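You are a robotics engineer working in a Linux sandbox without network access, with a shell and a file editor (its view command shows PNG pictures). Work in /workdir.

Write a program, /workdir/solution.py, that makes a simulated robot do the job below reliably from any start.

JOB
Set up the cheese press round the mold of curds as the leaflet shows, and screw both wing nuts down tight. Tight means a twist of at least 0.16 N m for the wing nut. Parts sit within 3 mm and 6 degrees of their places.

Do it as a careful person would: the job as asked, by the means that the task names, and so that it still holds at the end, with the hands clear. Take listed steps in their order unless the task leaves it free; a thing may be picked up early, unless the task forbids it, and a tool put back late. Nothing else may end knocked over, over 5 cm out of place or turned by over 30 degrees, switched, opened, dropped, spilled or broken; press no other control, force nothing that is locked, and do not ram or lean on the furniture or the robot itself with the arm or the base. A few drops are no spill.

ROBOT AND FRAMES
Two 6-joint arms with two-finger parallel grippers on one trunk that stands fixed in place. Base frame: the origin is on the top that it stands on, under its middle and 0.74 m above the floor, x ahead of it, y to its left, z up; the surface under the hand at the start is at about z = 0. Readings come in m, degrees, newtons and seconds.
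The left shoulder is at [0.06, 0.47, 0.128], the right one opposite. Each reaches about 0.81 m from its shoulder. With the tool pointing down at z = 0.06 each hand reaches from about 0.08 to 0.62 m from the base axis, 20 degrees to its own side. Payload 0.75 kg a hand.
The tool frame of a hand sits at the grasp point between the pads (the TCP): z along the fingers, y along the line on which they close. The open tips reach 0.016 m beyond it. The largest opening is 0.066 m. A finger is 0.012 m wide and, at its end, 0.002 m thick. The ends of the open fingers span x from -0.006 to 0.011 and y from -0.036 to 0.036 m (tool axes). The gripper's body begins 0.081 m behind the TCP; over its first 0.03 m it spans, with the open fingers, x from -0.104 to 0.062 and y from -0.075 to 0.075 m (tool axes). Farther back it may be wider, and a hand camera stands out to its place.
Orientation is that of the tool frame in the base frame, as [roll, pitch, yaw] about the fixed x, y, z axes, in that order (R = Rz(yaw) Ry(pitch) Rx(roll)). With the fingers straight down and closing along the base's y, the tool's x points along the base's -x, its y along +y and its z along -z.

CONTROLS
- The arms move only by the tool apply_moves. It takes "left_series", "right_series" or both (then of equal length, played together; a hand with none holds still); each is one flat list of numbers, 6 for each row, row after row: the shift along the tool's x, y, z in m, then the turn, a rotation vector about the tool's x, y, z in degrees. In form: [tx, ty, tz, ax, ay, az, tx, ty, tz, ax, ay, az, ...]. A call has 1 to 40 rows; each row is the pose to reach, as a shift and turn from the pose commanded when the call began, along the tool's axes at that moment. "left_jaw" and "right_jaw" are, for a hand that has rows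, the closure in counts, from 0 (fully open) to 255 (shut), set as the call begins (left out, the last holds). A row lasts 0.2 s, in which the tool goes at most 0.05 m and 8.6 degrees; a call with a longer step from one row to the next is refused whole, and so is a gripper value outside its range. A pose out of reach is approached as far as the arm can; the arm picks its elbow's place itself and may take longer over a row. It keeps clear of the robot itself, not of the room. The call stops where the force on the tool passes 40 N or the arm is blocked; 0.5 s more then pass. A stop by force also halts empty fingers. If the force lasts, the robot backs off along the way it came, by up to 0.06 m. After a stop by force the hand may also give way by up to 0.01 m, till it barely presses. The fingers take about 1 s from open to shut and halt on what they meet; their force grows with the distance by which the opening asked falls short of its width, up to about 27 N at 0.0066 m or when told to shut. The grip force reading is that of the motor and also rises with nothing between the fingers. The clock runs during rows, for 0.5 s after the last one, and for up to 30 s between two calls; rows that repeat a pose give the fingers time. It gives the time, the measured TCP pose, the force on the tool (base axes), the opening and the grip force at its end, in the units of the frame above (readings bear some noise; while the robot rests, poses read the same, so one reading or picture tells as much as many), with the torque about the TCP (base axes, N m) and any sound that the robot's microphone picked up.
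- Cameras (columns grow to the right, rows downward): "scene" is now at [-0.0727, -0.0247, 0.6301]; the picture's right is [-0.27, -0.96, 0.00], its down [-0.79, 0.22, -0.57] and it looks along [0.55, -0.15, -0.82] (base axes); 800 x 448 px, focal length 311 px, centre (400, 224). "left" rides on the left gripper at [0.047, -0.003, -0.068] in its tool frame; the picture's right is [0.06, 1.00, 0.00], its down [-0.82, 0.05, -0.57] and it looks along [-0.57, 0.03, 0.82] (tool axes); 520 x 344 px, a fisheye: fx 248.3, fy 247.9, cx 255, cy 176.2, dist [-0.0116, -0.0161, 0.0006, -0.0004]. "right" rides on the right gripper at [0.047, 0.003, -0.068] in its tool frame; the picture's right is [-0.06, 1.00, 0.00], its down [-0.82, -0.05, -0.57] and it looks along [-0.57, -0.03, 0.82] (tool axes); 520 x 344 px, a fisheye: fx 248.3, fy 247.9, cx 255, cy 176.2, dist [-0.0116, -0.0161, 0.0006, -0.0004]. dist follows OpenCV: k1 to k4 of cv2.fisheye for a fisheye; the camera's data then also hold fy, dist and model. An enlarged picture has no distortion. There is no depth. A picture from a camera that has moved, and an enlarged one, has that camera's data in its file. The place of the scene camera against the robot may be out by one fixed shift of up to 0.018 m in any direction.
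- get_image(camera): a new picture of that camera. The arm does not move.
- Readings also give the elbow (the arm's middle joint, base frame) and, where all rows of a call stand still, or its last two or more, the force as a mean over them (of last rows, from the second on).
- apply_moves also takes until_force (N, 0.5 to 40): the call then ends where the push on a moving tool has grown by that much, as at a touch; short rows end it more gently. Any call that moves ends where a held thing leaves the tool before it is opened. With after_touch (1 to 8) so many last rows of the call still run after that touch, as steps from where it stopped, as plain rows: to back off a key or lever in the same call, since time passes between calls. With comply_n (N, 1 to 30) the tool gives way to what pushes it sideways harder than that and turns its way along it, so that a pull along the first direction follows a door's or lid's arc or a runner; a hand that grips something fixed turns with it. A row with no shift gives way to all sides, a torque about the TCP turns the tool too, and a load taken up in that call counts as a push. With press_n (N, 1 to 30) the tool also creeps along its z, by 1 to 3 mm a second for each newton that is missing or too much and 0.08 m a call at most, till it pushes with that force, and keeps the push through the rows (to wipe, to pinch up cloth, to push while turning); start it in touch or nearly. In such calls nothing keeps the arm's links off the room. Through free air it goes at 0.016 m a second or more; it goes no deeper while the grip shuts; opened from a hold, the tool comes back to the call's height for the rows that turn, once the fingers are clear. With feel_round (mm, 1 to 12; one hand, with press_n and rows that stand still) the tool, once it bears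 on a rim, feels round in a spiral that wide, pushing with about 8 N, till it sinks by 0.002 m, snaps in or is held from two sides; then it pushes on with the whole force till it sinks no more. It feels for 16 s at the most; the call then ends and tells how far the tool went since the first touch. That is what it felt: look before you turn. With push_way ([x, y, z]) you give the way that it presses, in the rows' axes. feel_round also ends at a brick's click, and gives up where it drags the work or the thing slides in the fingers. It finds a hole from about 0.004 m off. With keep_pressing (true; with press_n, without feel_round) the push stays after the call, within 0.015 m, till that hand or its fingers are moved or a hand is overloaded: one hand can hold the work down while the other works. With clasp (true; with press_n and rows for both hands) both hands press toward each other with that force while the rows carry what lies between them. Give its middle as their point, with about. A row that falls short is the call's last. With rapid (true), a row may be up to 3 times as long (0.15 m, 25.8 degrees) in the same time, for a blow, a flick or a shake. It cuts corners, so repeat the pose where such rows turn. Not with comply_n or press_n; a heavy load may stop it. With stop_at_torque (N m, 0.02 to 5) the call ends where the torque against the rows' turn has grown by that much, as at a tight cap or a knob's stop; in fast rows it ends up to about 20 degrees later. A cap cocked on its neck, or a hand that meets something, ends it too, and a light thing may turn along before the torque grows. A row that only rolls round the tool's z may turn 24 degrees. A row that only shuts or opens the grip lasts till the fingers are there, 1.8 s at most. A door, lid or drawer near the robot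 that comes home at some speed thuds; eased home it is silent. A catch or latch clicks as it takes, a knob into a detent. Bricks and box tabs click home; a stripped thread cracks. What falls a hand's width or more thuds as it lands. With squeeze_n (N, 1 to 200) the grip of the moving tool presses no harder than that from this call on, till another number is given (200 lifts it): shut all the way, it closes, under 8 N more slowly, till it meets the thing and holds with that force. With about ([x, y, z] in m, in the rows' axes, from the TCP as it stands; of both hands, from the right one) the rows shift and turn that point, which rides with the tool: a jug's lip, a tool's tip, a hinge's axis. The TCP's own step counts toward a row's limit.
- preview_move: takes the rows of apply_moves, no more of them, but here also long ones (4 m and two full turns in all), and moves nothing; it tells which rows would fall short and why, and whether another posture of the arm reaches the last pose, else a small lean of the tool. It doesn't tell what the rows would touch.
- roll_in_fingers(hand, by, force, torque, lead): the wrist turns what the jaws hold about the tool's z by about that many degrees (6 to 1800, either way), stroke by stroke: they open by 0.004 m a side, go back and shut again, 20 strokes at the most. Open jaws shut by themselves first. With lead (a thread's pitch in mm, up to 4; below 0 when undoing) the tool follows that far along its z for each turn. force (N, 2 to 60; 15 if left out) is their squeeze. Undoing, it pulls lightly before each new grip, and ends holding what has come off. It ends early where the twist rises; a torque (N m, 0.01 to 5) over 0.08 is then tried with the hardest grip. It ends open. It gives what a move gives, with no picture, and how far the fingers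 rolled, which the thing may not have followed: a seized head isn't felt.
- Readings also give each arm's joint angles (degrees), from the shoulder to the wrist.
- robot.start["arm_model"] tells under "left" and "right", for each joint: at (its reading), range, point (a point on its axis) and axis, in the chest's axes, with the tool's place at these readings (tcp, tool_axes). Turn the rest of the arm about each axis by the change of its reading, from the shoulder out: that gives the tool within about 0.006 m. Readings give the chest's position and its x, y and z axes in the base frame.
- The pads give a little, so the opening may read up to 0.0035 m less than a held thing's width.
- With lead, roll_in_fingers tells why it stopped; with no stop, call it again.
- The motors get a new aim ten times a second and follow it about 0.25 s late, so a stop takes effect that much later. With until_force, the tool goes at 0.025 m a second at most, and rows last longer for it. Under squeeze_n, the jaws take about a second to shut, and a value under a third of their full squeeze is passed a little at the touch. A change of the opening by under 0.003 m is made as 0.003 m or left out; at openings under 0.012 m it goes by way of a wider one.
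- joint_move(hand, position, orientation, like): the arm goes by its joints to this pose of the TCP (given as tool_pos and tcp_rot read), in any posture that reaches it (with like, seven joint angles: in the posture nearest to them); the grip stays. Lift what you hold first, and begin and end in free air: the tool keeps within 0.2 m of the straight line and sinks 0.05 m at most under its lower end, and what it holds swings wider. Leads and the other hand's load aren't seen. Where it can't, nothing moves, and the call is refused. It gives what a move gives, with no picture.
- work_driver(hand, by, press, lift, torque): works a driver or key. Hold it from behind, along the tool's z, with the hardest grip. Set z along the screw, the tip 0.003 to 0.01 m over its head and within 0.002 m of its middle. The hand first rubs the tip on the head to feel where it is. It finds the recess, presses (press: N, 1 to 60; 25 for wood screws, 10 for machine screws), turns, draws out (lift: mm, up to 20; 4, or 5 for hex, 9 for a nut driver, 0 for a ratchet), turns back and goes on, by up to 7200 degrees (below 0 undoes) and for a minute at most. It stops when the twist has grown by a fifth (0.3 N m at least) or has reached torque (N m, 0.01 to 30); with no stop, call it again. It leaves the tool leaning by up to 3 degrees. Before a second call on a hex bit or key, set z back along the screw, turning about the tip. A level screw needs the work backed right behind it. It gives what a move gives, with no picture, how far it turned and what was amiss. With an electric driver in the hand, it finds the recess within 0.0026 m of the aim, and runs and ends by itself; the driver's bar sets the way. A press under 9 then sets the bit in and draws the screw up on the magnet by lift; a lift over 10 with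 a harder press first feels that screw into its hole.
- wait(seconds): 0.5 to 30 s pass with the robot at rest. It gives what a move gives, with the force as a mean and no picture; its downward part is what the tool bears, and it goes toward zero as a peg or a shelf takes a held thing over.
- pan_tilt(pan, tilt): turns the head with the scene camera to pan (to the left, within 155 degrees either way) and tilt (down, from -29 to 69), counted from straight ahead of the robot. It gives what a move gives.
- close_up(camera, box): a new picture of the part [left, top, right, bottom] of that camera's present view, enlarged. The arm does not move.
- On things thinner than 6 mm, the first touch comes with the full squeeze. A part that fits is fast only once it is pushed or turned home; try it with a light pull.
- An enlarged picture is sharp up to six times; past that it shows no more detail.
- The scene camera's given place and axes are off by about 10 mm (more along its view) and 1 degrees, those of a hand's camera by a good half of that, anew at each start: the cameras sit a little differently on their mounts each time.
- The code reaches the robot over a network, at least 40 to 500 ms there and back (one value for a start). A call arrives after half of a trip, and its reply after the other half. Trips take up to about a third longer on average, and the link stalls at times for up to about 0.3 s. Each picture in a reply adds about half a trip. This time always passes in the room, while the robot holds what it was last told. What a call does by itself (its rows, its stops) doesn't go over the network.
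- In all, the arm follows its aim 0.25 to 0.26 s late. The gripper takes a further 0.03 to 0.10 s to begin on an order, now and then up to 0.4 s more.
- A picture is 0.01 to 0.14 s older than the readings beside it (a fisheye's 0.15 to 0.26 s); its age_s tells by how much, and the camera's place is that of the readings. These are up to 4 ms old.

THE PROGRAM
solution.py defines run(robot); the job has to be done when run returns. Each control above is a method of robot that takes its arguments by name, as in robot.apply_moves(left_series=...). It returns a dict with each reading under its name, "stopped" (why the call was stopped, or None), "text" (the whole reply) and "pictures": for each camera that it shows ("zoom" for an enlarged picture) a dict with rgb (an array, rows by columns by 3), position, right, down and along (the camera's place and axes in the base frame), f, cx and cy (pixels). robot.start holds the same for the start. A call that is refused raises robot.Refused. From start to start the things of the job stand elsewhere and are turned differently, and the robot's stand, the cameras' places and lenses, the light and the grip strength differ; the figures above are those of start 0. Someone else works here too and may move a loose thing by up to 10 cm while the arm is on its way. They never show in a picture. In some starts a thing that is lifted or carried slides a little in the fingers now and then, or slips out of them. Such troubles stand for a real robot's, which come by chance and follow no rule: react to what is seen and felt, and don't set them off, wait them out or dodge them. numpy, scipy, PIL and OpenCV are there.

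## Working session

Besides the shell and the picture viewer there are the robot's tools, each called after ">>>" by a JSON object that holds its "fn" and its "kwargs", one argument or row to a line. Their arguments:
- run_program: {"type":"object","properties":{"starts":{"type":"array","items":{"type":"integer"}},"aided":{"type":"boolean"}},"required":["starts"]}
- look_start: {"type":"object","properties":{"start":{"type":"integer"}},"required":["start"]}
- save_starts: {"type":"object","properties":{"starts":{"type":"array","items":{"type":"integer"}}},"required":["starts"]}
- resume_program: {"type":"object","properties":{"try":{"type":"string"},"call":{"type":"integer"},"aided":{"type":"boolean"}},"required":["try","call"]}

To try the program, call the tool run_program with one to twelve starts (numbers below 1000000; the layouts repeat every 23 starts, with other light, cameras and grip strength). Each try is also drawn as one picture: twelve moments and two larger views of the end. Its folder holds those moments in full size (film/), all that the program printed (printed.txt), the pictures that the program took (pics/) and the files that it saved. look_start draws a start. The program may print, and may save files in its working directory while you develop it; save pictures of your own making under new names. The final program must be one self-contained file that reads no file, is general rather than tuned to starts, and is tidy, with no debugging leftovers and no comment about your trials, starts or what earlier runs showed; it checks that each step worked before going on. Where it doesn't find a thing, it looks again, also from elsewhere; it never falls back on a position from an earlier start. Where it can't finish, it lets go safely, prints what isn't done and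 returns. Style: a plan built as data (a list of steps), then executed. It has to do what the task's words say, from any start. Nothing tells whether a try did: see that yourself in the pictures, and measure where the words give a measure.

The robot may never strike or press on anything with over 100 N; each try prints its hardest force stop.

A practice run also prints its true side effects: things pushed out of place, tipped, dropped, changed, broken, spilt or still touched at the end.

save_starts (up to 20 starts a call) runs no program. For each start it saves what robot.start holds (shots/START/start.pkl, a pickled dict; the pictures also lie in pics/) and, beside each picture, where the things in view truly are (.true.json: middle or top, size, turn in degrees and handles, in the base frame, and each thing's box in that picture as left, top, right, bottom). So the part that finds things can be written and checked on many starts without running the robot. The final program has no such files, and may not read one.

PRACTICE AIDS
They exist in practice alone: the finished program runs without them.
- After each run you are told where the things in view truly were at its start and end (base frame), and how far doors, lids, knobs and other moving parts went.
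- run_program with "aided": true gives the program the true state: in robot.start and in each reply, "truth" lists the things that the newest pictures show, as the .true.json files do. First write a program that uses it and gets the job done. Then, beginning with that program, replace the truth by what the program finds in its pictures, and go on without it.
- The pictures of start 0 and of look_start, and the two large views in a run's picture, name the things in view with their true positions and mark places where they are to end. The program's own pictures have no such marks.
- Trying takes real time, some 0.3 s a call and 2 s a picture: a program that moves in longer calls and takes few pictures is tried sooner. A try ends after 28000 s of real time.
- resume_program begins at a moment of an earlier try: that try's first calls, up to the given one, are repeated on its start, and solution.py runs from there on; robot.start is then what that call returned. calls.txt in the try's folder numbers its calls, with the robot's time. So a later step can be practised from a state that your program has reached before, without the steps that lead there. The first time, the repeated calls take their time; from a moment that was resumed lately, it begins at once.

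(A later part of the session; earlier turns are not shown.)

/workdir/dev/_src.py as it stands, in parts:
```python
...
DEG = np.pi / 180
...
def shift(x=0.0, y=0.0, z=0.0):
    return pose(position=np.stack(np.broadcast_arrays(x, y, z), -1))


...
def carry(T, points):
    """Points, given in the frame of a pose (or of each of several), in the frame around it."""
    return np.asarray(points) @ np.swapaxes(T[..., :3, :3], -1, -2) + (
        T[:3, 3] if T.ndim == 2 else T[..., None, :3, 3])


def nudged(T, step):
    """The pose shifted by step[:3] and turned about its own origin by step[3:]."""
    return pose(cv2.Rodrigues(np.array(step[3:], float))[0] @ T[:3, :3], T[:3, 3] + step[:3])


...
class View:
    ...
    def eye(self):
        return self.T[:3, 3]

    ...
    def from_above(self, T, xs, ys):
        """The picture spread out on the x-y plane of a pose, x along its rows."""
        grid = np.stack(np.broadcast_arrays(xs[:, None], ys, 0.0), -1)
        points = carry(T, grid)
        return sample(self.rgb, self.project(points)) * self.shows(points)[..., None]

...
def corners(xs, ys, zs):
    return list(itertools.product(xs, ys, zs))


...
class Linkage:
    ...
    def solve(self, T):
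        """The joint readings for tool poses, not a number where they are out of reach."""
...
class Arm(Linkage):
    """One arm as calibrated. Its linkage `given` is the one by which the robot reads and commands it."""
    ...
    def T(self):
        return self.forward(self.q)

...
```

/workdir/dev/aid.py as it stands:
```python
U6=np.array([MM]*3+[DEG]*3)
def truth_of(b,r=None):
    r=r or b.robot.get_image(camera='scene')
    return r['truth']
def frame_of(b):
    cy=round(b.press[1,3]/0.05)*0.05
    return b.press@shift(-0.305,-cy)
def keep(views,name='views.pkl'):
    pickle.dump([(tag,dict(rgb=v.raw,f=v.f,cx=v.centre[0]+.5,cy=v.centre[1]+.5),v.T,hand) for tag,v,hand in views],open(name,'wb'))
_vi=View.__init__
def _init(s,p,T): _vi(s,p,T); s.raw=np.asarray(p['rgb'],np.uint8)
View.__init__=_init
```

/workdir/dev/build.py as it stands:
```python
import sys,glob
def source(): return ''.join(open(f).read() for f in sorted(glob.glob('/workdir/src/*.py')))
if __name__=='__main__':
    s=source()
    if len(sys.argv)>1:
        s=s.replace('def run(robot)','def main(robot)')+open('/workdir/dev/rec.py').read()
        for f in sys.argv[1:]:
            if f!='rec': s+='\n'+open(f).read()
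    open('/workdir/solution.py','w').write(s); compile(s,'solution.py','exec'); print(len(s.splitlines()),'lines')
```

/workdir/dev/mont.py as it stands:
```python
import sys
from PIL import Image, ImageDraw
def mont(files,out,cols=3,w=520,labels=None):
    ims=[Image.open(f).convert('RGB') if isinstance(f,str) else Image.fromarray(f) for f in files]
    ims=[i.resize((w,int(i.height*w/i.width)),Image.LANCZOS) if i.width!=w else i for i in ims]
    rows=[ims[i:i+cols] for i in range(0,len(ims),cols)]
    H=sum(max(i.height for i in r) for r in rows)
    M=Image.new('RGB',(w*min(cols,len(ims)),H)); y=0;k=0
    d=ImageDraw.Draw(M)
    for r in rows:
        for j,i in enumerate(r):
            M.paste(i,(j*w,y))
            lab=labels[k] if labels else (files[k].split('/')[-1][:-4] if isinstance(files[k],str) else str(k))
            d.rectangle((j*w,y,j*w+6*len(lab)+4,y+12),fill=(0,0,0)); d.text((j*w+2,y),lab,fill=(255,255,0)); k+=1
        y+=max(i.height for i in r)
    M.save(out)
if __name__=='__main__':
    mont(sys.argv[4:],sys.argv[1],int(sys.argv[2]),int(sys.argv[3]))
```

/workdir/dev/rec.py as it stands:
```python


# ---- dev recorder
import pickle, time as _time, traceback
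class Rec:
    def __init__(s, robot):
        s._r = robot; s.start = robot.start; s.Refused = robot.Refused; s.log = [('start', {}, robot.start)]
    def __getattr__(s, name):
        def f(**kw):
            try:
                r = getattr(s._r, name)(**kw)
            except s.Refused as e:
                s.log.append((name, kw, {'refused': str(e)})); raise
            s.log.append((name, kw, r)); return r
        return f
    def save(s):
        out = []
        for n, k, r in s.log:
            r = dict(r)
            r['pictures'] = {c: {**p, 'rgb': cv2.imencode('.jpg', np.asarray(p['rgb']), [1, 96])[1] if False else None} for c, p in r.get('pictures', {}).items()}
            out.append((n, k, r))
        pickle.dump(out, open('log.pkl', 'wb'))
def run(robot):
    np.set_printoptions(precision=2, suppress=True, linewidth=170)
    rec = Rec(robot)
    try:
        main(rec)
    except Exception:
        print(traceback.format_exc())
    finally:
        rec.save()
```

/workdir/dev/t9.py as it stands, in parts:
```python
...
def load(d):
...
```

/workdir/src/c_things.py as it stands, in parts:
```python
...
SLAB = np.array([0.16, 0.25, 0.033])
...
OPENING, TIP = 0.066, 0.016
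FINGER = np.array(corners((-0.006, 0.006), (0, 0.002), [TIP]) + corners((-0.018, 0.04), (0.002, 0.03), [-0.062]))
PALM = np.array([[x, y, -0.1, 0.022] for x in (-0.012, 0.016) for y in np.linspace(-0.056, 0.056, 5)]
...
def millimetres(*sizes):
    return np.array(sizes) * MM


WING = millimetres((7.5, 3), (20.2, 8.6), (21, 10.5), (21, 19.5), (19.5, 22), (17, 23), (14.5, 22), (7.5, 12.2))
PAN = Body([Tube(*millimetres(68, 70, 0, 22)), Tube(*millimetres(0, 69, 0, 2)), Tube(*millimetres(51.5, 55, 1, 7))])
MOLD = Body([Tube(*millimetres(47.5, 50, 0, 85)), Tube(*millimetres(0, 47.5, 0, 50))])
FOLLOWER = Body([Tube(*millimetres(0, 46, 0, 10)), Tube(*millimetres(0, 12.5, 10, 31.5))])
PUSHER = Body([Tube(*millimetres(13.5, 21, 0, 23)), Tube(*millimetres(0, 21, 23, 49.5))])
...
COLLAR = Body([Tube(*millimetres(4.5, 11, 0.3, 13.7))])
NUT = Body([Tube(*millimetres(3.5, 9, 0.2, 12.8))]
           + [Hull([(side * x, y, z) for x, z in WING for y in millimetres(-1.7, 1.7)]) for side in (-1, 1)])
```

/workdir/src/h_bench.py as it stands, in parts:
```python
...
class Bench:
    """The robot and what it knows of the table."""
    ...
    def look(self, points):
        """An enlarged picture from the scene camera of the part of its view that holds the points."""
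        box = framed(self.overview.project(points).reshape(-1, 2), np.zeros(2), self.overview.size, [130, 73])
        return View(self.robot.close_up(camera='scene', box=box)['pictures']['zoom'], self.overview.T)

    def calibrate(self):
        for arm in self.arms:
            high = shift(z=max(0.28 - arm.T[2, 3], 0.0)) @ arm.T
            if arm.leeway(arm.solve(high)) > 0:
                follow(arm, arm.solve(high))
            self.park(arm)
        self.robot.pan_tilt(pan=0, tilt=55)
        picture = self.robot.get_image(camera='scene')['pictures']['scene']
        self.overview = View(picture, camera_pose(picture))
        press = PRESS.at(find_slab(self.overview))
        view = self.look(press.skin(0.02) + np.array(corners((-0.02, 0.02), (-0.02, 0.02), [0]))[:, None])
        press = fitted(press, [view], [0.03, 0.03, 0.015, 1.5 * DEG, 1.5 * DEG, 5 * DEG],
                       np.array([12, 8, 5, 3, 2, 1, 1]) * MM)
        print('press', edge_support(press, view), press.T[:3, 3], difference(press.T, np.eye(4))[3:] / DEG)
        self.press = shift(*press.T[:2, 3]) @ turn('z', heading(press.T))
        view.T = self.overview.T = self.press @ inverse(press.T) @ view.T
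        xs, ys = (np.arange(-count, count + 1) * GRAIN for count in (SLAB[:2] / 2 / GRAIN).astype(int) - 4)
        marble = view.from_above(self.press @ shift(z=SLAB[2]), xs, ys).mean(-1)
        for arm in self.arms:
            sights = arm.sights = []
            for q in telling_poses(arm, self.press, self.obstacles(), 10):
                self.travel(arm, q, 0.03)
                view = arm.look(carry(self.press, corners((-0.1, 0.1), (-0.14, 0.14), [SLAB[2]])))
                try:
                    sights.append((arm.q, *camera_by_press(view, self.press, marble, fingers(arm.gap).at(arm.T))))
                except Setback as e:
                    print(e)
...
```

View /workdir/pics/m.png

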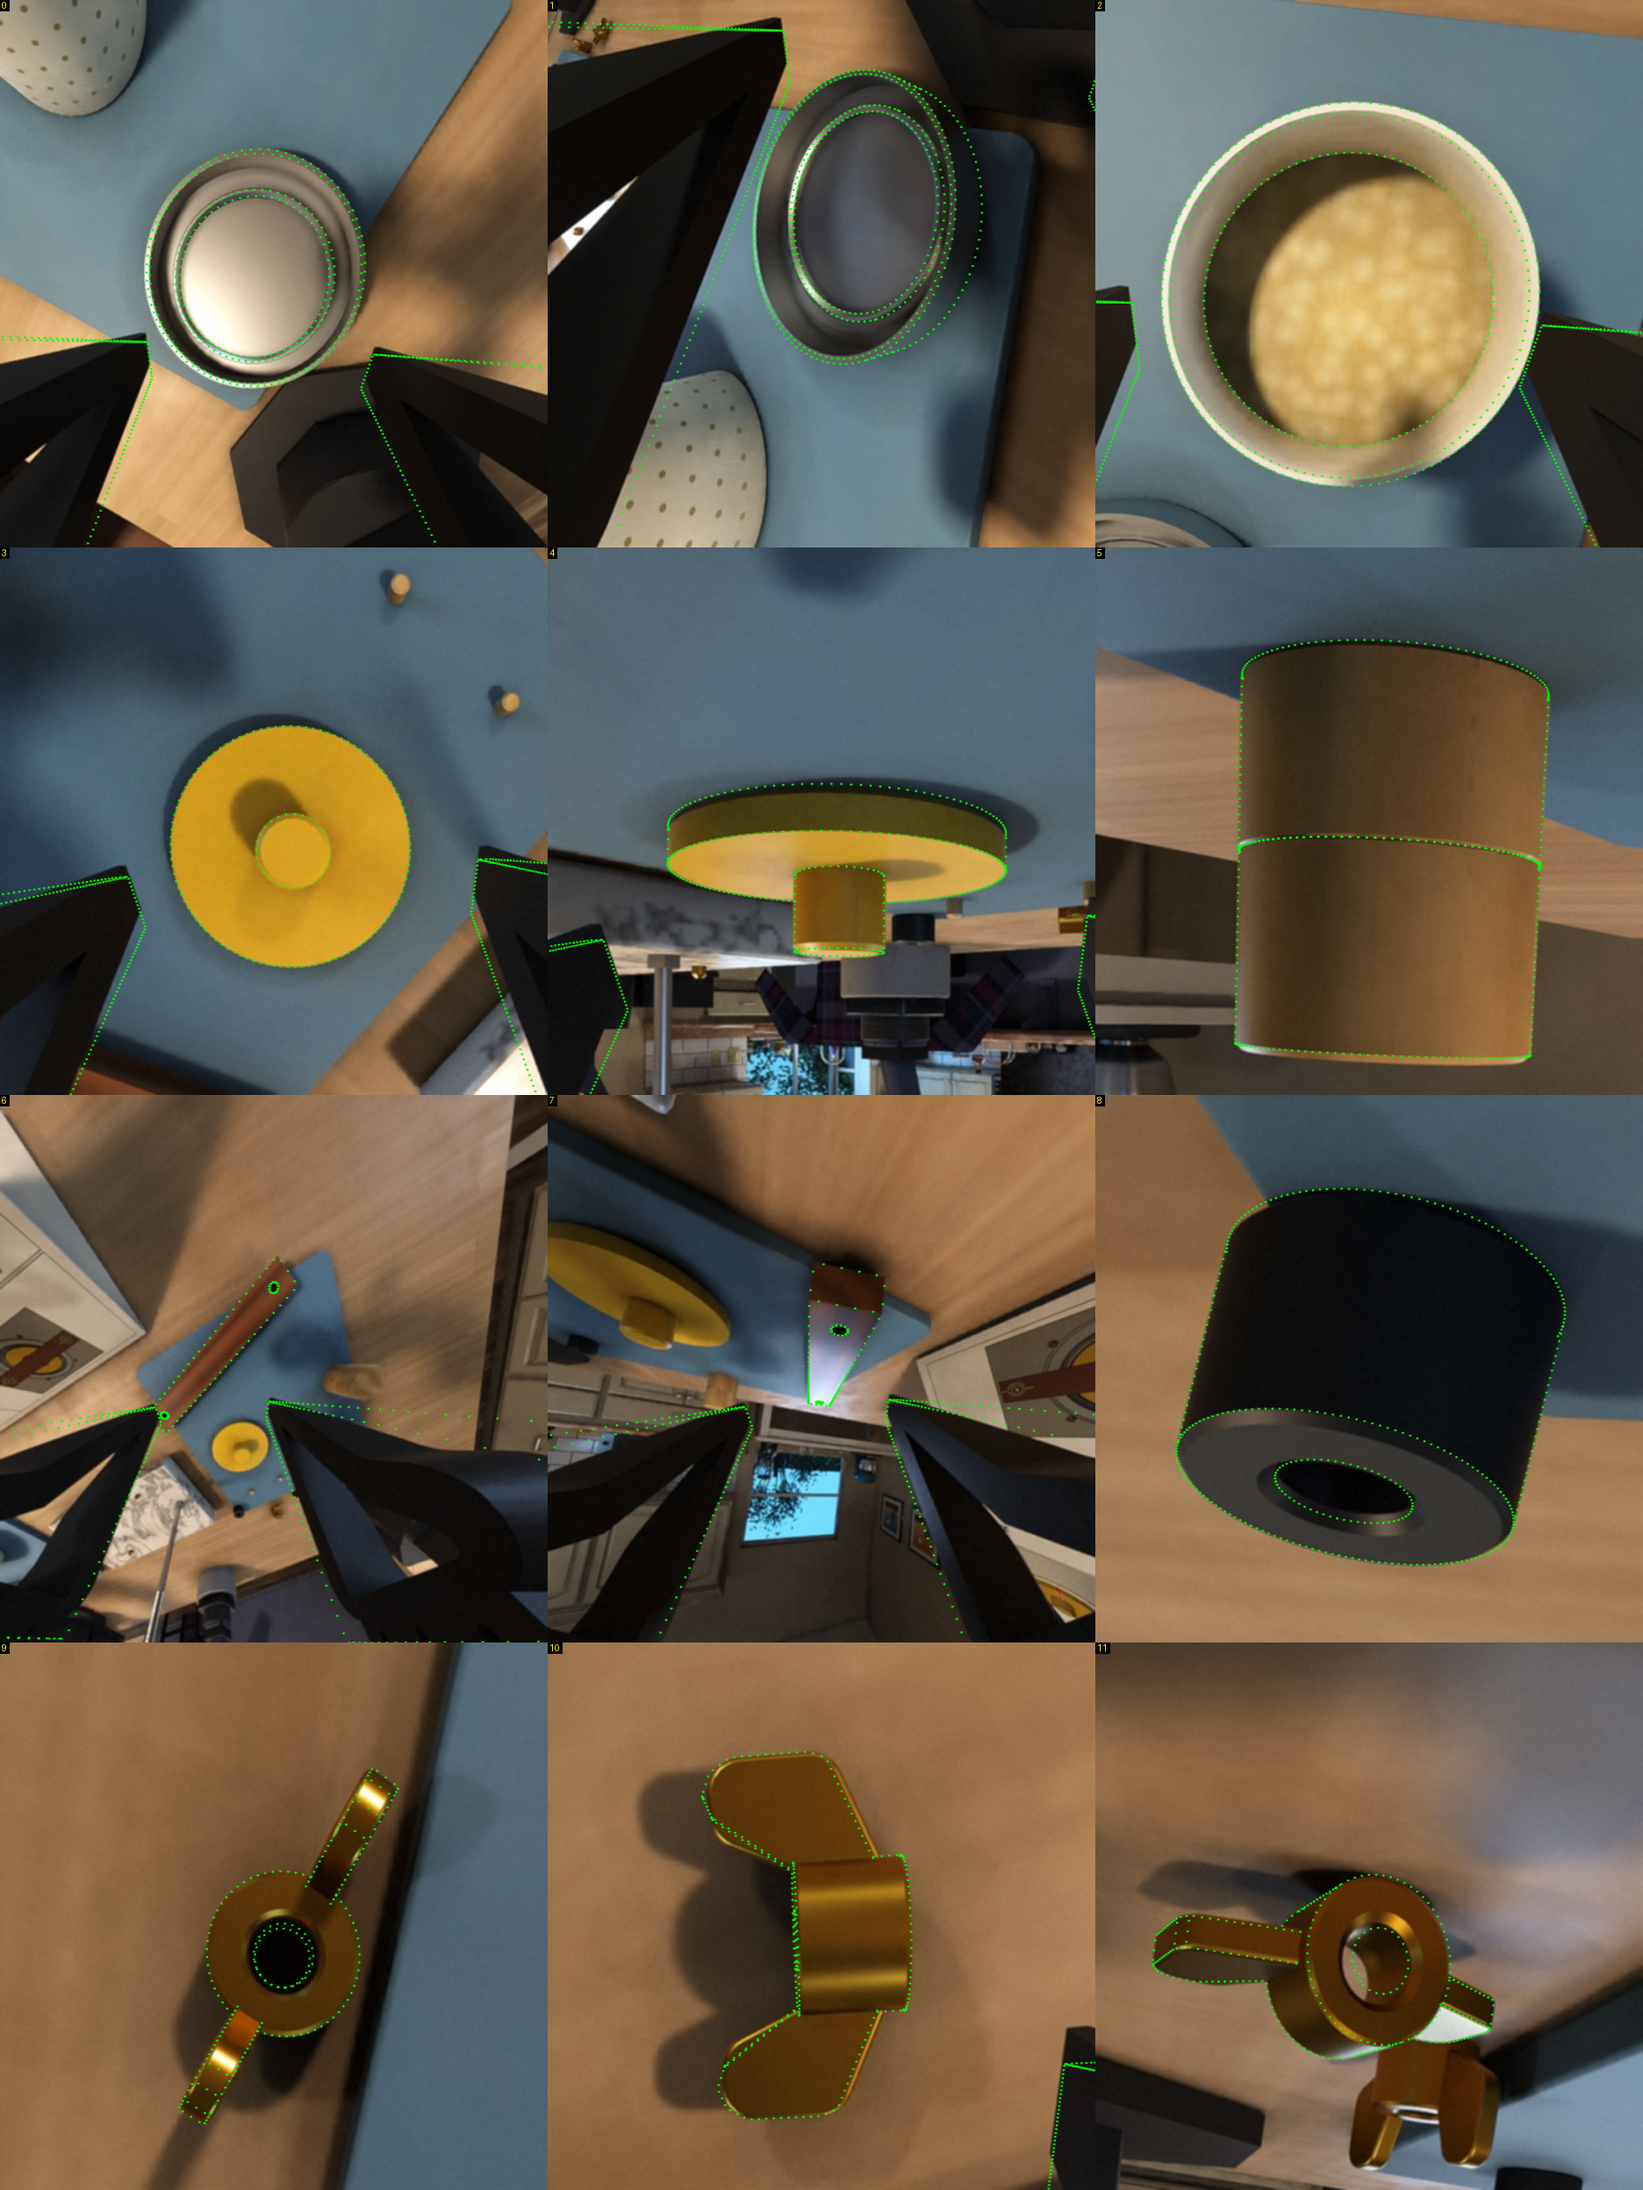

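```bash
cd /workdir; python3 - <<'EOF'
def sub(f,a,b):
    s=open(f).read(); assert a in s,(f,a); open(f,'w').write(s.replace(a,b))
sub('src/c_things.py',"millimetres((7.5, 3), (20.2, 8.6), (21, 10.5), (21, 19.5), (19.5, 22), (17, 23), (14.5, 22), (7.5, 12.2))","millimetres((7.5, 2.4), (20, 8.4), (21, 10.5), (20.7, 19.5), (19.2, 22.2), (16, 22.8), (13.4, 21.2), (7.8, 12.2))")
sub('src/c_things.py',"millimetres(3.5, 9, 0.2, 12.8)","millimetres(4.3, 9, 0.2, 12.8)")
sub('src/c_things.py',"millimetres(-1.7, 1.7)","millimetres(-1.8, 1.8)")
sub('src/c_things.py',"millimetres(0, 46, 0, 10)","millimetres(0, 46, 1.5, 10)")
sub('src/c_things.py',"millimetres(47.5, 50, 0, 85)","millimetres(47.5, 50, 1, 85)")
sub('src/c_things.py',"corners((-0.006, 0.006), (0, 0.002), [TIP]) + corners((-0.018, 0.04), (0.002, 0.03), [-0.062])","corners((-0.006, 0.007), (0, 0.002), [TIP]) + corners((-0.012, 0.036), (0.002, 0.03), [-0.062])")
EOF
cat > dev/t14.py <<'EOF'
from lib import *
L=pickle.load(open(sys.argv[1]+'/log.pkl','rb'))
class R0: start=L[0][2]
a=Arm(R0,'right'); C=a.T.copy(); lo,hi=int(sys.argv[2]),int(sys.argv[3]); last=a.q; lc=a.q
for i,(n,k,r) in enumerate(L):
    if n=='apply_moves' and 'right_series' in k:
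        row=np.array(k['right_series'][-6:]); C=C@nudged(np.eye(4),row*np.r_[1,1,1,DEG,DEG,DEG]); a.readings=r; c=a.solve(C)
        if lo<=i<hi: print(i,len(k['right_series'])//6,'dcmd',(c-lc)/DEG,'dq',(a.q-last)/DEG,'c-q',(c-a.q)/DEG)
        last=a.q; lc=c
EOF
python3 dev/t14.py runs/006_start0 1 52
```

```text
1 12 dcmd [ 45.68  -5.05  23.78   0.05 -19.59  15.7 ] dq [ 45.6   -4.6   23.84  -0.28 -19.56  15.7 ] c-q [ 0.07 -0.45 -0.06  0.33 -0.03 -0.01]
2 4 dcmd [15.72  1.77 -2.21  0.22  0.01 15.64] dq [16.18  1.49 -1.77 -0.07  0.   16.08] c-q [-0.39 -0.16 -0.5   0.63 -0.02 -0.45]
3 8 dcmd [ -3.8   30.04 -30.27   0.43   0.7   -3.77] dq [ -3.83  30.05 -30.32   0.29   0.65  -3.71] c-q [-0.36 -0.18 -0.45  0.76  0.02 -0.5 ]
4 1 dcmd [ 0.   -1.35  0.02  0.12 -0.65 -0.08] dq [ 0.04  0.01 -0.06  0.05 -0.09  0.05] c-q [-0.4  -1.54 -0.37  0.84 -0.54 -0.63]
5 1 dcmd [-0.02 -0.22  0.8   0.06 -0.2  -0.12] dq [-0.11 -0.24  0.11  0.25 -0.53 -0.6 ] c-q [-0.3  -1.52  0.32  0.64 -0.21 -0.15]
6 1 dcmd [ 0.2   0.01 -0.04 -0.64  0.69  0.69] dq [-0.   -0.13  0.08 -0.47  0.47  0.56] c-q [-0.09 -1.38  0.19  0.47  0.01 -0.03]
7 1 dcmd [ 0.11  1.12 -0.77  0.71 -0.5  -0.28] dq [ 0.18 -0.03  0.05  0.47 -0.44 -0.09] c-q [-0.16 -0.23 -0.62  0.71 -0.05 -0.21]
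8 1 dcmd [-0.2   0.18 -0.17 -0.63  0.66  0.01] dq [-0.06  0.01 -0.29 -0.5   0.39 -0.09] c-q [-0.31 -0.07 -0.5   0.58  0.22 -0.12]
9 1 dcmd [0. 0. 0. 0. 0. 0.] dq [-0.01  0.01 -0.04  0.    0.02 -0.01] c-q [-0.29 -0.08 -0.46  0.58  0.2  -0.11]
10 1 dcmd [0. 0. 0. 0. 0. 0.] dq [-0.    0.03 -0.04  0.    0.01 -0.  ] c-q [-0.29 -0.11 -0.42  0.58  0.19 -0.11]
11 1 dcmd [0. 0. 0. 0. 0. 0.] dq [0. 0. 0. 0. 0. 0.] c-q [-0.29 -0.11 -0.42  0.58  0.19 -0.11]
12 1 dcmd [0. 0. 0. 0. 0. 0.] dq [-0.    0.03 -0.06 -0.    0.03 -0.  ] c-q [-0.29 -0.14 -0.36  0.58  0.16 -0.1 ]
13 1 dcmd [ 0.01  0.04  1.9   0.74 -1.3   0.2 ] dq [ 0.02 -0.01  1.46  0.52 -1.03  0.35] c-q [-0.29 -0.1   0.08  0.8  -0.11 -0.25]
14 1 dcmd [-0.02  0.    0.46 -0.65 -0.69 -0.44] dq [-0.07 -0.02  0.34 -0.17 -0.45 -0.48] c-q [-0.24 -0.08  0.2   0.32 -0.35 -0.21]
15 1 dcmd [ 0.05 -0.    0.92 -0.04 -1.01  0.44] dq [-0.04  0.15  0.67 -0.17 -0.96  0.16] c-q [-0.15 -0.22  0.44  0.46 -0.4   0.08]
16 1 dcmd [ 0.15 -1.14  1.04  0.44 -0.82  0.08] dq [ 0.12 -0.04  1.33 -0.1  -1.03  0.22] c-q [-0.12 -1.33  0.15  0.99 -0.19 -0.06]
17 1 dcmd [-0.03 -0.13  0.48  0.23 -0.55 -0.2 ] dq [ 0.02  0.04  0.16  0.54 -0.22  0.03] c-q [-0.17 -1.5   0.46  0.69 -0.52 -0.29]
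18 8 dcmd [  3.23 -30.22  27.15  -0.82   3.39   3.26] dq [  3.03 -30.89  27.34  -0.4    2.74   3.02] c-q [ 0.03 -0.83  0.28  0.28  0.13 -0.04]
19 10 dcmd [-16.59  -6.96  39.54   0.79 -32.06 -17.07] dq [-16.58  -7.81  39.69   0.44 -31.82 -16.94] c-q [ 0.02  0.02  0.13  0.62 -0.12 -0.17]
20 1 dcmd [-0.13  1.29 -1.04 -0.78  0.48  0.33] dq [-0.08  0.89 -0.32 -0.55  0.13  0.58] c-q [-0.03  0.42 -0.6   0.38  0.24 -0.42]
21 1 dcmd [-0.04 -0.81  0.88  0.64 -0.01 -0.64] dq [ 0.04  0.07 -0.01  0.15  0.11 -0.53] c-q [-0.12 -0.46  0.28  0.87  0.12 -0.53]
22 1 dcmd [-0.09 -0.27  0.08  0.05 -0.35  0.29] dq [-0.02 -0.63  0.22  0.03 -0.    0.16] c-q [-0.18 -0.11  0.15  0.9  -0.22 -0.41]
23 1 dcmd [-0.06  0.96 -0.8   0.02 -0.11 -0.2 ] dq [-0.05  0.5  -0.    0.04 -0.3   0.03] c-q [-0.2   0.35 -0.65  0.88 -0.03 -0.64]
24 1 dcmd [-0.03 -0.75 -0.14 -0.02  0.54 -0.11] dq [-0.03 -0.05 -0.23 -0.    0.28 -0.13] c-q [-0.19 -0.36 -0.56  0.85  0.23 -0.62]
25 1 dcmd [0. 0. 0. 0. 0. 0.] dq [-0.02  0.01 -0.07 -0.    0.06 -0.02] c-q [-0.18 -0.37 -0.49  0.85  0.17 -0.6 ]
26 1 dcmd [0. 0. 0. 0. 0. 0.] dq [ 0.    0.02 -0.04  0.    0.02  0.  ] c-q [-0.18 -0.39 -0.45  0.85  0.15 -0.6 ]
27 1 dcmd [0. 0. 0. 0. 0. 0.] dq [-0.08 -0.07  0.03  0.09 -0.07 -0.13] c-q [-0.1  -0.31 -0.48  0.76  0.23 -0.48]
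28 1 dcmd [0. 0. 0. 0. 0. 0.] dq [-0.04  0.07 -0.05  0.   -0.02 -0.04] c-q [-0.06 -0.38 -0.44  0.76  0.25 -0.44]
29 1 dcmd [ 0.36  0.99  1.44 -0.5  -1.46  0.38] dq [ 0.15  0.24  0.77 -0.34 -0.96  0.42] c-q [ 0.15  0.37  0.24  0.6  -0.26 -0.48]
30 1 dcmd [ 0.02  0.67  0.47  0.68 -1.17 -0.42] dq [-0.02  0.8   0.36  0.59 -1.15 -0.82] c-q [ 0.18  0.23  0.35  0.68 -0.28 -0.08]
31 1 dcmd [ 0.03  0.42  0.61 -0.8  -1.08  0.81] dq [-0.16  0.28  0.69 -0.27 -1.13  0.38] c-q [ 0.37  0.37  0.28  0.15 -0.22  0.35]
32 1 dcmd [ 0.18  0.7   0.41 -0.09 -1.    0.22] dq [ 0.1   0.91  0.38 -0.09 -1.17  0.35] c-q [ 0.45  0.16  0.31  0.16 -0.05  0.22]
33 1 dcmd [ 0.08  0.38  0.52  0.   -0.9  -0.33] dq [ 0.34  0.47  0.43 -0.31 -0.65  0.02] c-q [ 0.19  0.07  0.4   0.47 -0.3  -0.12]
34 11 dcmd [ 16.24   4.84 -43.1    0.51  37.51  16.99] dq [ 16.2    4.82 -42.16   0.36  37.18  16.43] c-q [ 0.23  0.09 -0.54  0.62  0.03  0.44]
35 10 dcmd [ 21.36  39.68 -19.48  -0.28 -20.54  21.19] dq [ 21.58  40.01 -19.26  -0.3  -20.25  21.55] c-q [ 0.01 -0.24 -0.76  0.64 -0.26  0.08]
36 1 dcmd [-0.41 -1.9   1.22  0.27 -0.3  -0.49] dq [-0.26 -0.17  0.17  0.06 -0.22  0.02] c-q [-0.14 -1.97  0.29  0.85 -0.34 -0.43]
37 1 dcmd [ 0.05 -0.53  0.23  0.2  -0.07 -0.3 ] dq [-0.17 -0.86  0.54  0.41 -0.28 -0.49] c-q [ 0.08 -1.64 -0.02  0.64 -0.13 -0.25]
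38 1 dcmd [ 0.23  1.52 -1.13 -0.66  0.58  0.39] dq [ 0.11  0.11 -0.49 -0.52  0.34  0.26] c-q [ 0.2  -0.22 -0.67  0.5   0.11 -0.11]
39 1 dcmd [ 0.12  0.23  0.96  0.75 -0.48 -0.28] dq [ 0.07  0.1   0.41  0.45 -0.39 -0.26] c-q [ 0.25 -0.09 -0.12  0.81  0.02 -0.14]
40 1 dcmd [ 0.03  0.13 -1.05 -0.58  0.62  0.38] dq [ 0.01  0.32 -0.49 -0.34  0.69  0.01] c-q [ 0.28 -0.27 -0.67  0.56 -0.05  0.23]
41 1 dcmd [0. 0. 0. 0. 0. 0.] dq [ 0.03  0.06 -0.12 -0.07  0.13  0.05] c-q [ 0.24 -0.33 -0.55  0.63 -0.18  0.18]
42 1 dcmd [0. 0. 0. 0. 0. 0.] dq [ 0.    0.01 -0.04  0.    0.03  0.  ] c-q [ 0.24 -0.35 -0.51  0.63 -0.21  0.18]
43 1 dcmd [0. 0. 0. 0. 0. 0.] dq [ 0.    0.02 -0.03  0.    0.01  0.  ] c-q [ 0.24 -0.37 -0.49  0.63 -0.22  0.18]
44 1 dcmd [0. 0. 0. 0. 0. 0.] dq [-0.03 -0.04  0.04  0.07 -0.07 -0.05] c-q [ 0.27 -0.33 -0.52  0.56 -0.14  0.22]
45 1 dcmd [ 0.03 -0.    1.62  0.65 -1.55  0.15] dq [ 0.14  0.04  1.06  0.2  -1.46  0.59] c-q [ 0.16 -0.37  0.05  1.01 -0.23 -0.21]
46 1 dcmd [-0.2   0.24  0.21  0.01 -0.39 -0.63] dq [-0.02  0.26  0.23  0.09 -0.28 -0.45] c-q [-0.02 -0.4   0.03  0.93 -0.34 -0.39]
47 1 dcmd [-0.1   0.17  0.41 -0.43 -0.77  0.02] dq [-0.11  0.05  0.54 -0.03 -1.02 -0.01] c-q [-0.01 -0.28 -0.1   0.52 -0.1  -0.37]
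48 1 dcmd [ 0.01  0.37  0.26 -0.06 -0.41  0.03] dq [-0.02  0.21  0.38  0.   -0.59 -0.02] c-q [ 0.02 -0.11 -0.22  0.46  0.08 -0.33]
49 1 dcmd [ 0.03  0.42  0.28 -0.06 -0.48  0.04] dq [-0.05  0.54  0.31 -0.35 -0.48  0.08] c-q [ 0.1  -0.23 -0.26  0.76  0.07 -0.36]
50 11 dcmd [-21.87 -41.39  17.15   1.06  23.89 -21.48] dq [-21.26 -40.85  16.93   1.1   23.57 -21.11] c-q [-0.51 -0.78 -0.04  0.72  0.39 -0.73]
51 16 dcmd [ 12.55  52.49 -62.96  -1.38  10.8   12.35] dq [ 12.08  51.82 -61.97  -1.16  10.87  11.45] c-q [-0.05 -0.1  -1.03  0.5   0.32  0.17]
```

```bash
cd /workdir; python3 - <<'EOF'
s=open('src/h_bench.py').read()
s=s.replace("    def calibrate(self):\n","    def find_press(self):\n").replace("""        marble = view.from_above(self.press @ shift(z=SLAB[2]), xs, ys).mean(-1)
""","""        self.marble = view.from_above(self.press @ shift(z=SLAB[2]), xs, ys).mean(-1)

    def calibrate(self):
        self.find_press()
        marble = self.marble
""")
open('src/h_bench.py','w').write(s)
EOF
cat > dev/e4.py <<'EOF'
def main(robot):
    b=Bench(robot); b.find_press(); F=frame_of(b); tr=truth_of(b); views=[(('over',tr,F,b.press),b.overview,None)]
    for s in(1,-1): views.append((('side',s),b.look(np.array(corners((0.07,0.6),(0.0*s,0.6*s),(0,0.05)))),None))
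    for t in tr:
        if any(k in t['name'] for k in('board','press','cloth')): continue
        c=carry(F,t['centre']); views.append((('part',t,c),b.look(c+np.array(corners(*[(-1,1)]*3))*max(t['size'])*0.4),None))
    keep(views)
EOF
python3 dev/build.py dev/aid.py dev/e4.py
```

```text
855 lines
```

>>> {"fn": "run_program", "kwargs": {
  "starts": [0,1,2,3,4,5,6,7,8,9],
  "aided": true
}}

```text
start 0: the program ran to its end; ended at 10 s after 19 calls; force stops 0; side effects: none; picture: runs/012_start0/film.png
truly, at the start (base frame, m): drip pan middle [0.174, 0.251, 0.02], turned -39.0 degrees; cheese mold middle [0.464, 0.299, 0.053], turned -140.0 degrees; follower disc middle [0.444, -0.352, 0.026], turned -7.0 degrees; pusher block middle [0.336, -0.332, 0.035], turned 160.0 degrees; cross bar middle [0.433, -0.45, 0.02], turned -177.0 degrees; thrust collar middle [0.19, -0.469, 0.011], turned 99.0 degrees; thrust collar middle [0.292, -0.275, 0.017], turned -153.0 degrees; wing nut middle [0.168, -0.239, 0.009], turned -91.0 degrees; wing nut middle [0.191, -0.34, 0.009], turned 61.0 degrees; blue cutting board middle [0.349, 0.299, 0.005], turned -87.0 degrees; blue peg board middle [0.363, -0.337, 0.009], turned -88.0 degrees
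truly, at the end (base frame, m): drip pan middle [0.174, 0.251, 0.02], turned -39.0 degrees; cheese mold middle [0.464, 0.299, 0.053], turned -140.0 degrees; follower disc middle [0.444, -0.352, 0.026], turned -7.0 degrees; pusher block middle [0.336, -0.332, 0.035], turned 160.0 degrees; cross bar middle [0.433, -0.45, 0.02], turned -177.0 degrees; thrust collar middle [0.19, -0.469, 0.011], turned 99.0 degrees; thrust collar middle [0.292, -0.275, 0.017], turned -153.0 degrees; wing nut middle [0.168, -0.239, 0.009], turned -91.0 degrees; wing nut middle [0.191, -0.34, 0.009], turned 61.0 degrees; blue peg board middle [0.363, -0.337, 0.009], turned -88.0 degrees; blue cutting board middle [0.349, 0.299, 0.005], turned -87.0 degrees
press 0.8949432110000602 [ 0.3  -0.05  0.01] [0.06 0.07 0.68]

start 1: the program ran to its end; ended at 10 s after 19 calls; force stops 0; side effects: none; picture: runs/012_start1/film.png
truly, at the start (base frame, m): drip pan middle [0.24, 0.305, 0.021], turned -57.0 degrees; cheese mold middle [0.414, 0.319, 0.053], turned -171.0 degrees; follower disc middle [0.333, -0.329, 0.026], turned 0.0 degrees; pusher block middle [0.308, -0.492, 0.035], turned -75.0 degrees; cross bar middle [0.453, -0.395, 0.02], turned 103.0 degrees; thrust collar middle [0.205, -0.224, 0.017], turned 9.0 degrees; thrust collar middle [0.16, -0.369, 0.007], turned -20.0 degrees; wing nut middle [0.215, -0.349, 0.019], turned 166.0 degrees; wing nut middle [0.225, -0.482, 0.019], turned -23.0 degrees; blue peg board middle [0.358, -0.363, 0.009], turned -91.0 degrees; blue cutting board middle [0.341, 0.292, 0.005], turned -93.0 degrees; cheese press base middle [0.305, -0.05, 0.095], turned -90.0 degrees
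truly, at the end (base frame, m): drip pan middle [0.24, 0.305, 0.021], turned -57.0 degrees; cheese mold middle [0.414, 0.319, 0.053], turned -171.0 degrees; follower disc middle [0.333, -0.329, 0.026], turned 0.0 degrees; pusher block middle [0.308, -0.492, 0.035], turned -75.0 degrees; cross bar middle [0.453, -0.395, 0.02], turned 103.0 degrees; thrust collar middle [0.205, -0.224, 0.017], turned 9.0 degrees; thrust collar middle [0.16, -0.369, 0.007], turned -20.0 degrees; wing nut middle [0.215, -0.349, 0.019], turned 166.0 degrees; wing nut middle [0.225, -0.482, 0.019], turned -23.0 degrees; blue peg board middle [0.358, -0.363, 0.009], turned -91.0 degrees; blue cutting board middle [0.341, 0.292, 0.005], turned -93.0 degrees
press 0.9153072999272222 [ 0.32 -0.04 -0.03] [ 0.23 -0.27  0.3 ]

start 2: the program ran to its end; ended at 25 s after 19 calls; force stops 0; side effects: none; picture: runs/012_start2/film.png
truly, at the start (base frame, m): drip pan middle [0.176, 0.309, 0.019], turned -142.0 degrees; cheese mold middle [0.459, 0.353, 0.053], turned 38.0 degrees; follower disc middle [0.341, -0.187, 0.026], turned -88.0 degrees; pusher block middle [0.317, -0.385, 0.035], turned 34.0 degrees; cross bar middle [0.468, -0.361, 0.02], turned -43.0 degrees; thrust collar middle [0.184, -0.24, 0.012], turned 90.0 degrees; thrust collar middle [0.148, -0.138, 0.007], turned 92.0 degrees; wing nut middle [0.237, -0.331, 0.019], turned -21.0 degrees; wing nut middle [0.288, -0.11, 0.011], turned 1.0 degrees; cheese press base middle [0.305, 0.05, 0.095], turned -90.0 degrees; blue peg board middle [0.359, -0.252, 0.009], turned -88.0 degrees; cheese press leaflet middle [0.645, 0.05, 0.133], turned -90.0 degrees; blue cutting board middle [0.357, 0.352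, 0.005], turned -91.0 degrees
truly, at the end (base frame, m): drip pan middle [0.176, 0.309, 0.019], turned -142.0 degrees; cheese mold middle [0.459, 0.353, 0.053], turned 38.0 degrees; follower disc middle [0.341, -0.187, 0.026], turned -88.0 degrees; pusher block middle [0.317, -0.385, 0.035], turned 34.0 degrees; cross bar middle [0.468, -0.361, 0.02], turned -43.0 degrees; thrust collar middle [0.184, -0.24, 0.012], turned 90.0 degrees; thrust collar middle [0.148, -0.138, 0.007], turned 92.0 degrees; wing nut middle [0.237, -0.331, 0.019], turned -21.0 degrees; wing nut middle [0.288, -0.11, 0.011], turned 1.0 degrees; blue cutting board middle [0.357, 0.352, 0.005], turned -91.0 degrees; blue peg board middle [0.359, -0.252, 0.009], turned -88.0 degrees
press 0.904392964869023 [ 0.3   0.05 -0.01] [0.33 0.04 1.  ]

start 3: the program ran to its end; ended at 19 s after 18 calls; force stops 0; side effects: none; picture: runs/012_start3/film.png
truly, at the start (base frame, m): drip pan middle [0.197, 0.323, 0.021], turned 103.0 degrees; cheese mold middle [0.487, 0.349, 0.053], turned 167.0 degrees; follower disc middle [0.34, -0.19, 0.026], turned -90.0 degrees; pusher block middle [0.326, -0.363, 0.035], turned 103.0 degrees; cross bar middle [0.474, -0.207, 0.02], turned 69.0 degrees; thrust collar middle [0.155, -0.31, 0.007], turned 103.0 degrees; thrust collar middle [0.168, -0.132, 0.01], turned -86.0 degrees; wing nut middle [0.138, -0.135, 0.009], turned 62.0 degrees; wing nut middle [0.175, -0.39, 0.009], turned 148.0 degrees; cheese press base middle [0.305, 0.05, 0.095], turned -90.0 degrees; blue peg board middle [0.355, -0.255, 0.009], turned -90.0 degrees; cheese press leaflet middle [0.645, 0.05, 0.133], turned -90.0 degrees; blue cutting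 board middle [0.345, 0.347, 0.005], turned -84.0 degrees
truly, at the end (base frame, m): drip pan middle [0.197, 0.323, 0.021], turned 103.0 degrees; cheese mold middle [0.487, 0.349, 0.053], turned 167.0 degrees; follower disc middle [0.34, -0.19, 0.026], turned -90.0 degrees; pusher block middle [0.326, -0.363, 0.035], turned 103.0 degrees; cross bar middle [0.474, -0.207, 0.02], turned 69.0 degrees; thrust collar middle [0.155, -0.31, 0.007], turned 103.0 degrees; thrust collar middle [0.168, -0.132, 0.01], turned -86.0 degrees; wing nut middle [0.138, -0.135, 0.009], turned 62.0 degrees; wing nut middle [0.175, -0.39, 0.009], turned 148.0 degrees; blue cutting board middle [0.345, 0.347, 0.005], turned -84.0 degrees; blue peg board middle [0.355, -0.255, 0.009], turned -90.0 degrees
press 0.9014261184909053 [0.3  0.03 0.  ] [-0.56 -0.4  -1.35]

start 4: the program ran to its end; ended at 18 s after 18 calls; force stops 0; side effects: none; picture: runs/012_start4/film.png
truly, at the start (base frame, m): drip pan middle [0.183, 0.321, 0.021], turned 6.0 degrees; cheese mold middle [0.473, 0.351, 0.053], turned 65.0 degrees; follower disc middle [0.358, -0.229, 0.026], turned 158.0 degrees; pusher block middle [0.396, -0.43, 0.035], turned 18.0 degrees; cross bar middle [0.455, -0.305, 0.02], turned -90.0 degrees; thrust collar middle [0.251, -0.257, 0.017], turned 81.0 degrees; thrust collar middle [0.17, -0.269, 0.007], turned 28.0 degrees; wing nut middle [0.223, -0.354, 0.019], turned -161.0 degrees; wing nut middle [0.249, -0.44, 0.019], turned -141.0 degrees; cheese press base middle [0.305, 0.0, 0.095], turned -90.0 degrees; blue peg board middle [0.355, -0.305, 0.009], turned -90.0 degrees; cheese press leaflet middle [0.645, 0.0, 0.133], turned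 -90.0 degrees; blue cutting board middle [0.32, 0.346, 0.005], turned -100.0 degrees
truly, at the end (base frame, m): drip pan middle [0.183, 0.321, 0.021], turned 6.0 degrees; cheese mold middle [0.473, 0.351, 0.053], turned 65.0 degrees; follower disc middle [0.358, -0.229, 0.026], turned 158.0 degrees; pusher block middle [0.396, -0.43, 0.035], turned 18.0 degrees; cross bar middle [0.455, -0.305, 0.02], turned -90.0 degrees; thrust collar middle [0.251, -0.257, 0.017], turned 81.0 degrees; thrust collar middle [0.17, -0.269, 0.007], turned 28.0 degrees; wing nut middle [0.223, -0.354, 0.019], turned -161.0 degrees; wing nut middle [0.249, -0.44, 0.019], turned -141.0 degrees; blue cutting board middle [0.32, 0.346, 0.005], turned -100.0 degrees; blue peg board middle [0.355, -0.305, 0.009], turned -90.0 degrees
press 0.9004607586525399 [ 0.3  0.  -0. ] [ 0.16 -0.05 -0.2 ]

start 5: the program ran to its end; ended at 20 s after 19 calls; force stops 0; side effects: none; picture: runs/012_start5/film.png
truly, at the start (base frame, m): drip pan middle [0.222, 0.24, 0.021], turned -84.0 degrees; cheese mold middle [0.426, 0.333, 0.053], turned -64.0 degrees; follower disc middle [0.339, -0.317, 0.026], turned 84.0 degrees; pusher block middle [0.342, -0.541, 0.021], turned -7.0 degrees; cross bar middle [0.461, -0.447, 0.02], turned 101.0 degrees; thrust collar middle [0.188, -0.32, 0.017], turned 99.0 degrees; thrust collar middle [0.187, -0.378, 0.017], turned 39.0 degrees; wing nut middle [0.279, -0.452, 0.019], turned -88.0 degrees; wing nut middle [0.233, -0.295, 0.019], turned 60.0 degrees; blue peg board middle [0.348, -0.358, 0.009], turned -94.0 degrees; blue cutting board middle [0.326, 0.291, 0.005], turned -95.0 degrees
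truly, at the end (base frame, m): drip pan middle [0.222, 0.24, 0.021], turned -84.0 degrees; cheese mold middle [0.426, 0.333, 0.053], turned -64.0 degrees; follower disc middle [0.339, -0.317, 0.026], turned 84.0 degrees; pusher block middle [0.342, -0.541, 0.021], turned -7.0 degrees; cross bar middle [0.461, -0.447, 0.02], turned 101.0 degrees; thrust collar middle [0.188, -0.32, 0.017], turned 99.0 degrees; thrust collar middle [0.187, -0.378, 0.017], turned 39.0 degrees; wing nut middle [0.279, -0.452, 0.019], turned -88.0 degrees; wing nut middle [0.233, -0.295, 0.019], turned 60.0 degrees; blue peg board middle [0.348, -0.358, 0.009], turned -94.0 degrees; blue cutting board middle [0.326, 0.291, 0.005], turned -95.0 degrees
press 0.9024744945885984 [ 0.32 -0.03 -0.01] [ 0.94 -0.65  0.72]

start 6: the program ran to its end; ended at 9 s after 19 calls; force stops 0; side effects: none; picture: runs/012_start6/film.png
truly, at the start (base frame, m): drip pan middle [0.181, 0.232, 0.021], turned 117.0 degrees; cheese mold middle [0.415, 0.24, 0.053], turned -14.0 degrees; follower disc middle [0.339, -0.28, 0.026], turned -167.0 degrees; pusher block middle [0.355, -0.495, 0.035], turned -44.0 degrees; cross bar middle [0.465, -0.312, 0.02], turned -110.0 degrees; thrust collar middle [0.254, -0.3, 0.017], turned 170.0 degrees; thrust collar middle [0.247, -0.486, 0.017], turned -91.0 degrees; wing nut middle [0.174, -0.227, 0.009], turned -36.0 degrees; wing nut middle [0.161, -0.329, 0.009], turned -83.0 degrees; blue peg board middle [0.363, -0.363, 0.009], turned -91.0 degrees; blue cutting board middle [0.35, 0.236, 0.005], turned -89.0 degrees; cheese press base middle [0.305, -0.05, 0.095], turned -90.0 degrees
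truly, at the end (base frame, m): drip pan middle [0.181, 0.232, 0.021], turned 117.0 degrees; cheese mold middle [0.415, 0.24, 0.053], turned -14.0 degrees; follower disc middle [0.339, -0.28, 0.026], turned -167.0 degrees; pusher block middle [0.355, -0.495, 0.035], turned -44.0 degrees; cross bar middle [0.465, -0.312, 0.02], turned -110.0 degrees; thrust collar middle [0.254, -0.3, 0.017], turned 170.0 degrees; thrust collar middle [0.247, -0.486, 0.017], turned -91.0 degrees; wing nut middle [0.174, -0.227, 0.009], turned -36.0 degrees; wing nut middle [0.161, -0.329, 0.009], turned -83.0 degrees; blue peg board middle [0.363, -0.363, 0.009], turned -91.0 degrees; blue cutting board middle [0.35, 0.236, 0.005], turned -89.0 degrees
press 0.8883144030841932 [ 0.31 -0.05 -0.  ] [0.21 0.48 1.01]

start 7: the program ran to its end; ended at 14 s after 18 calls; force stops 0; side effects: none; picture: runs/012_start7/film.png
truly, at the start (base frame, m): drip pan middle [0.24, 0.402, 0.021], turned -7.0 degrees; cheese mold middle [0.409, 0.419, 0.053], turned -47.0 degrees; follower disc middle [0.311, -0.199, 0.026], turned 162.0 degrees; pusher block middle [0.41, -0.358, 0.035], turned -136.0 degrees; cross bar middle [0.469, -0.179, 0.02], turned 102.0 degrees; thrust collar middle [0.226, -0.218, 0.017], turned 85.0 degrees; thrust collar middle [0.277, -0.303, 0.017], turned 36.0 degrees; wing nut middle [0.207, -0.382, 0.019], turned -79.0 degrees; wing nut middle [0.163, -0.313, 0.009], turned 32.0 degrees; cheese press base middle [0.305, 0.05, 0.095], turned -90.0 degrees; blue peg board middle [0.355, -0.255, 0.009], turned -90.0 degrees; cheese press leaflet middle [0.644, 0.055, 0.133], turned -90.0 degrees; blue cutting board middle [0.332,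 0.373, 0.005], turned -96.0 degrees
truly, at the end (base frame, m): drip pan middle [0.24, 0.402, 0.021], turned -7.0 degrees; cheese mold middle [0.409, 0.419, 0.053], turned -47.0 degrees; follower disc middle [0.311, -0.199, 0.026], turned 162.0 degrees; pusher block middle [0.41, -0.358, 0.035], turned -136.0 degrees; cross bar middle [0.469, -0.179, 0.02], turned 102.0 degrees; thrust collar middle [0.226, -0.218, 0.017], turned 85.0 degrees; thrust collar middle [0.277, -0.303, 0.017], turned 36.0 degrees; wing nut middle [0.207, -0.382, 0.019], turned -79.0 degrees; wing nut middle [0.163, -0.313, 0.009], turned 32.0 degrees; blue cutting board middle [0.332, 0.373, 0.005], turned -96.0 degrees; blue peg board middle [0.355, -0.255, 0.009], turned -90.0 degrees
press 0.9043378090209998 [ 0.31  0.04 -0.01] [ 0.03 -0.14  0.2 ]

start 8: the program ran to its end; ended at 10 s after 19 calls; force stops 0; side effects: none; picture: runs/012_start8/film.png
truly, at the start (base frame, m): drip pan middle [0.194, 0.172, 0.021], turned -87.0 degrees; cheese mold middle [0.441, 0.299, 0.053], turned -83.0 degrees; follower disc middle [0.363, -0.33, 0.026], turned -19.0 degrees; pusher block middle [0.393, -0.43, 0.035], turned 25.0 degrees; cross bar middle [0.455, -0.373, 0.02], turned -93.0 degrees; thrust collar middle [0.143, -0.319, 0.007], turned -121.0 degrees; thrust collar middle [0.208, -0.441, 0.017], turned 124.0 degrees; wing nut middle [0.217, -0.324, 0.019], turned 137.0 degrees; wing nut middle [0.172, -0.381, 0.009], turned 143.0 degrees; blue cutting board middle [0.32, 0.237, 0.005], turned -89.0 degrees; blue peg board middle [0.355, -0.369, 0.009], turned -93.0 degrees
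truly, at the end (base frame, m): drip pan middle [0.194, 0.172, 0.021], turned -87.0 degrees; cheese mold middle [0.441, 0.299, 0.053], turned -83.0 degrees; follower disc middle [0.363, -0.33, 0.026], turned -19.0 degrees; pusher block middle [0.393, -0.43, 0.035], turned 25.0 degrees; cross bar middle [0.455, -0.373, 0.02], turned -93.0 degrees; thrust collar middle [0.143, -0.319, 0.007], turned -121.0 degrees; thrust collar middle [0.208, -0.441, 0.017], turned 124.0 degrees; wing nut middle [0.217, -0.324, 0.019], turned 137.0 degrees; wing nut middle [0.172, -0.381, 0.009], turned 143.0 degrees; blue peg board middle [0.355, -0.369, 0.009], turned -93.0 degrees; blue cutting board middle [0.32, 0.237, 0.005], turned -89.0 degrees
press 0.8939123516981204 [ 0.3  -0.04  0.  ] [ 0.21 -0.33 -0.21]

start 9: the program ran to its end; ended at 14 s after 19 calls; force stops 0; side effects: none; picture: runs/012_start9/film.png
truly, at the start (base frame, m): drip pan middle [0.195, 0.253, 0.021], turned 85.0 degrees; cheese mold middle [0.411, 0.219, 0.053], turned -65.0 degrees; follower disc middle [0.356, -0.385, 0.026], turned -118.0 degrees; pusher block middle [0.518, -0.31, 0.035], turned -156.0 degrees; cross bar middle [0.455, -0.355, 0.02], turned -90.0 degrees; thrust collar middle [0.148, -0.336, 0.007], turned -166.0 degrees; thrust collar middle [0.195, -0.196, 0.01], turned -179.0 degrees; wing nut middle [0.249, -0.343, 0.019], turned 51.0 degrees; wing nut middle [0.196, -0.376, 0.019], turned 109.0 degrees; blue peg board middle [0.355, -0.355, 0.009], turned -90.0 degrees; blue cutting board middle [0.32, 0.274, 0.005], turned -80.0 degrees
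truly, at the end (base frame, m): drip pan middle [0.195, 0.253, 0.021], turned 85.0 degrees; cheese mold middle [0.411, 0.219, 0.053], turned -65.0 degrees; follower disc middle [0.356, -0.385, 0.026], turned -118.0 degrees; pusher block middle [0.518, -0.31, 0.035], turned -156.0 degrees; cross bar middle [0.455, -0.355, 0.02], turned -90.0 degrees; thrust collar middle [0.148, -0.336, 0.007], turned -166.0 degrees; thrust collar middle [0.195, -0.196, 0.01], turned -179.0 degrees; wing nut middle [0.249, -0.343, 0.019], turned 51.0 degrees; wing nut middle [0.196, -0.376, 0.019], turned 109.0 degrees; blue peg board middle [0.355, -0.355, 0.009], turned -90.0 degrees; blue cutting board middle [0.32, 0.274, 0.005], turned -80.0 degrees
press 0.8910797778728634 [ 0.32 -0.06  0.01] [-0.41  0.27  0.17]
```

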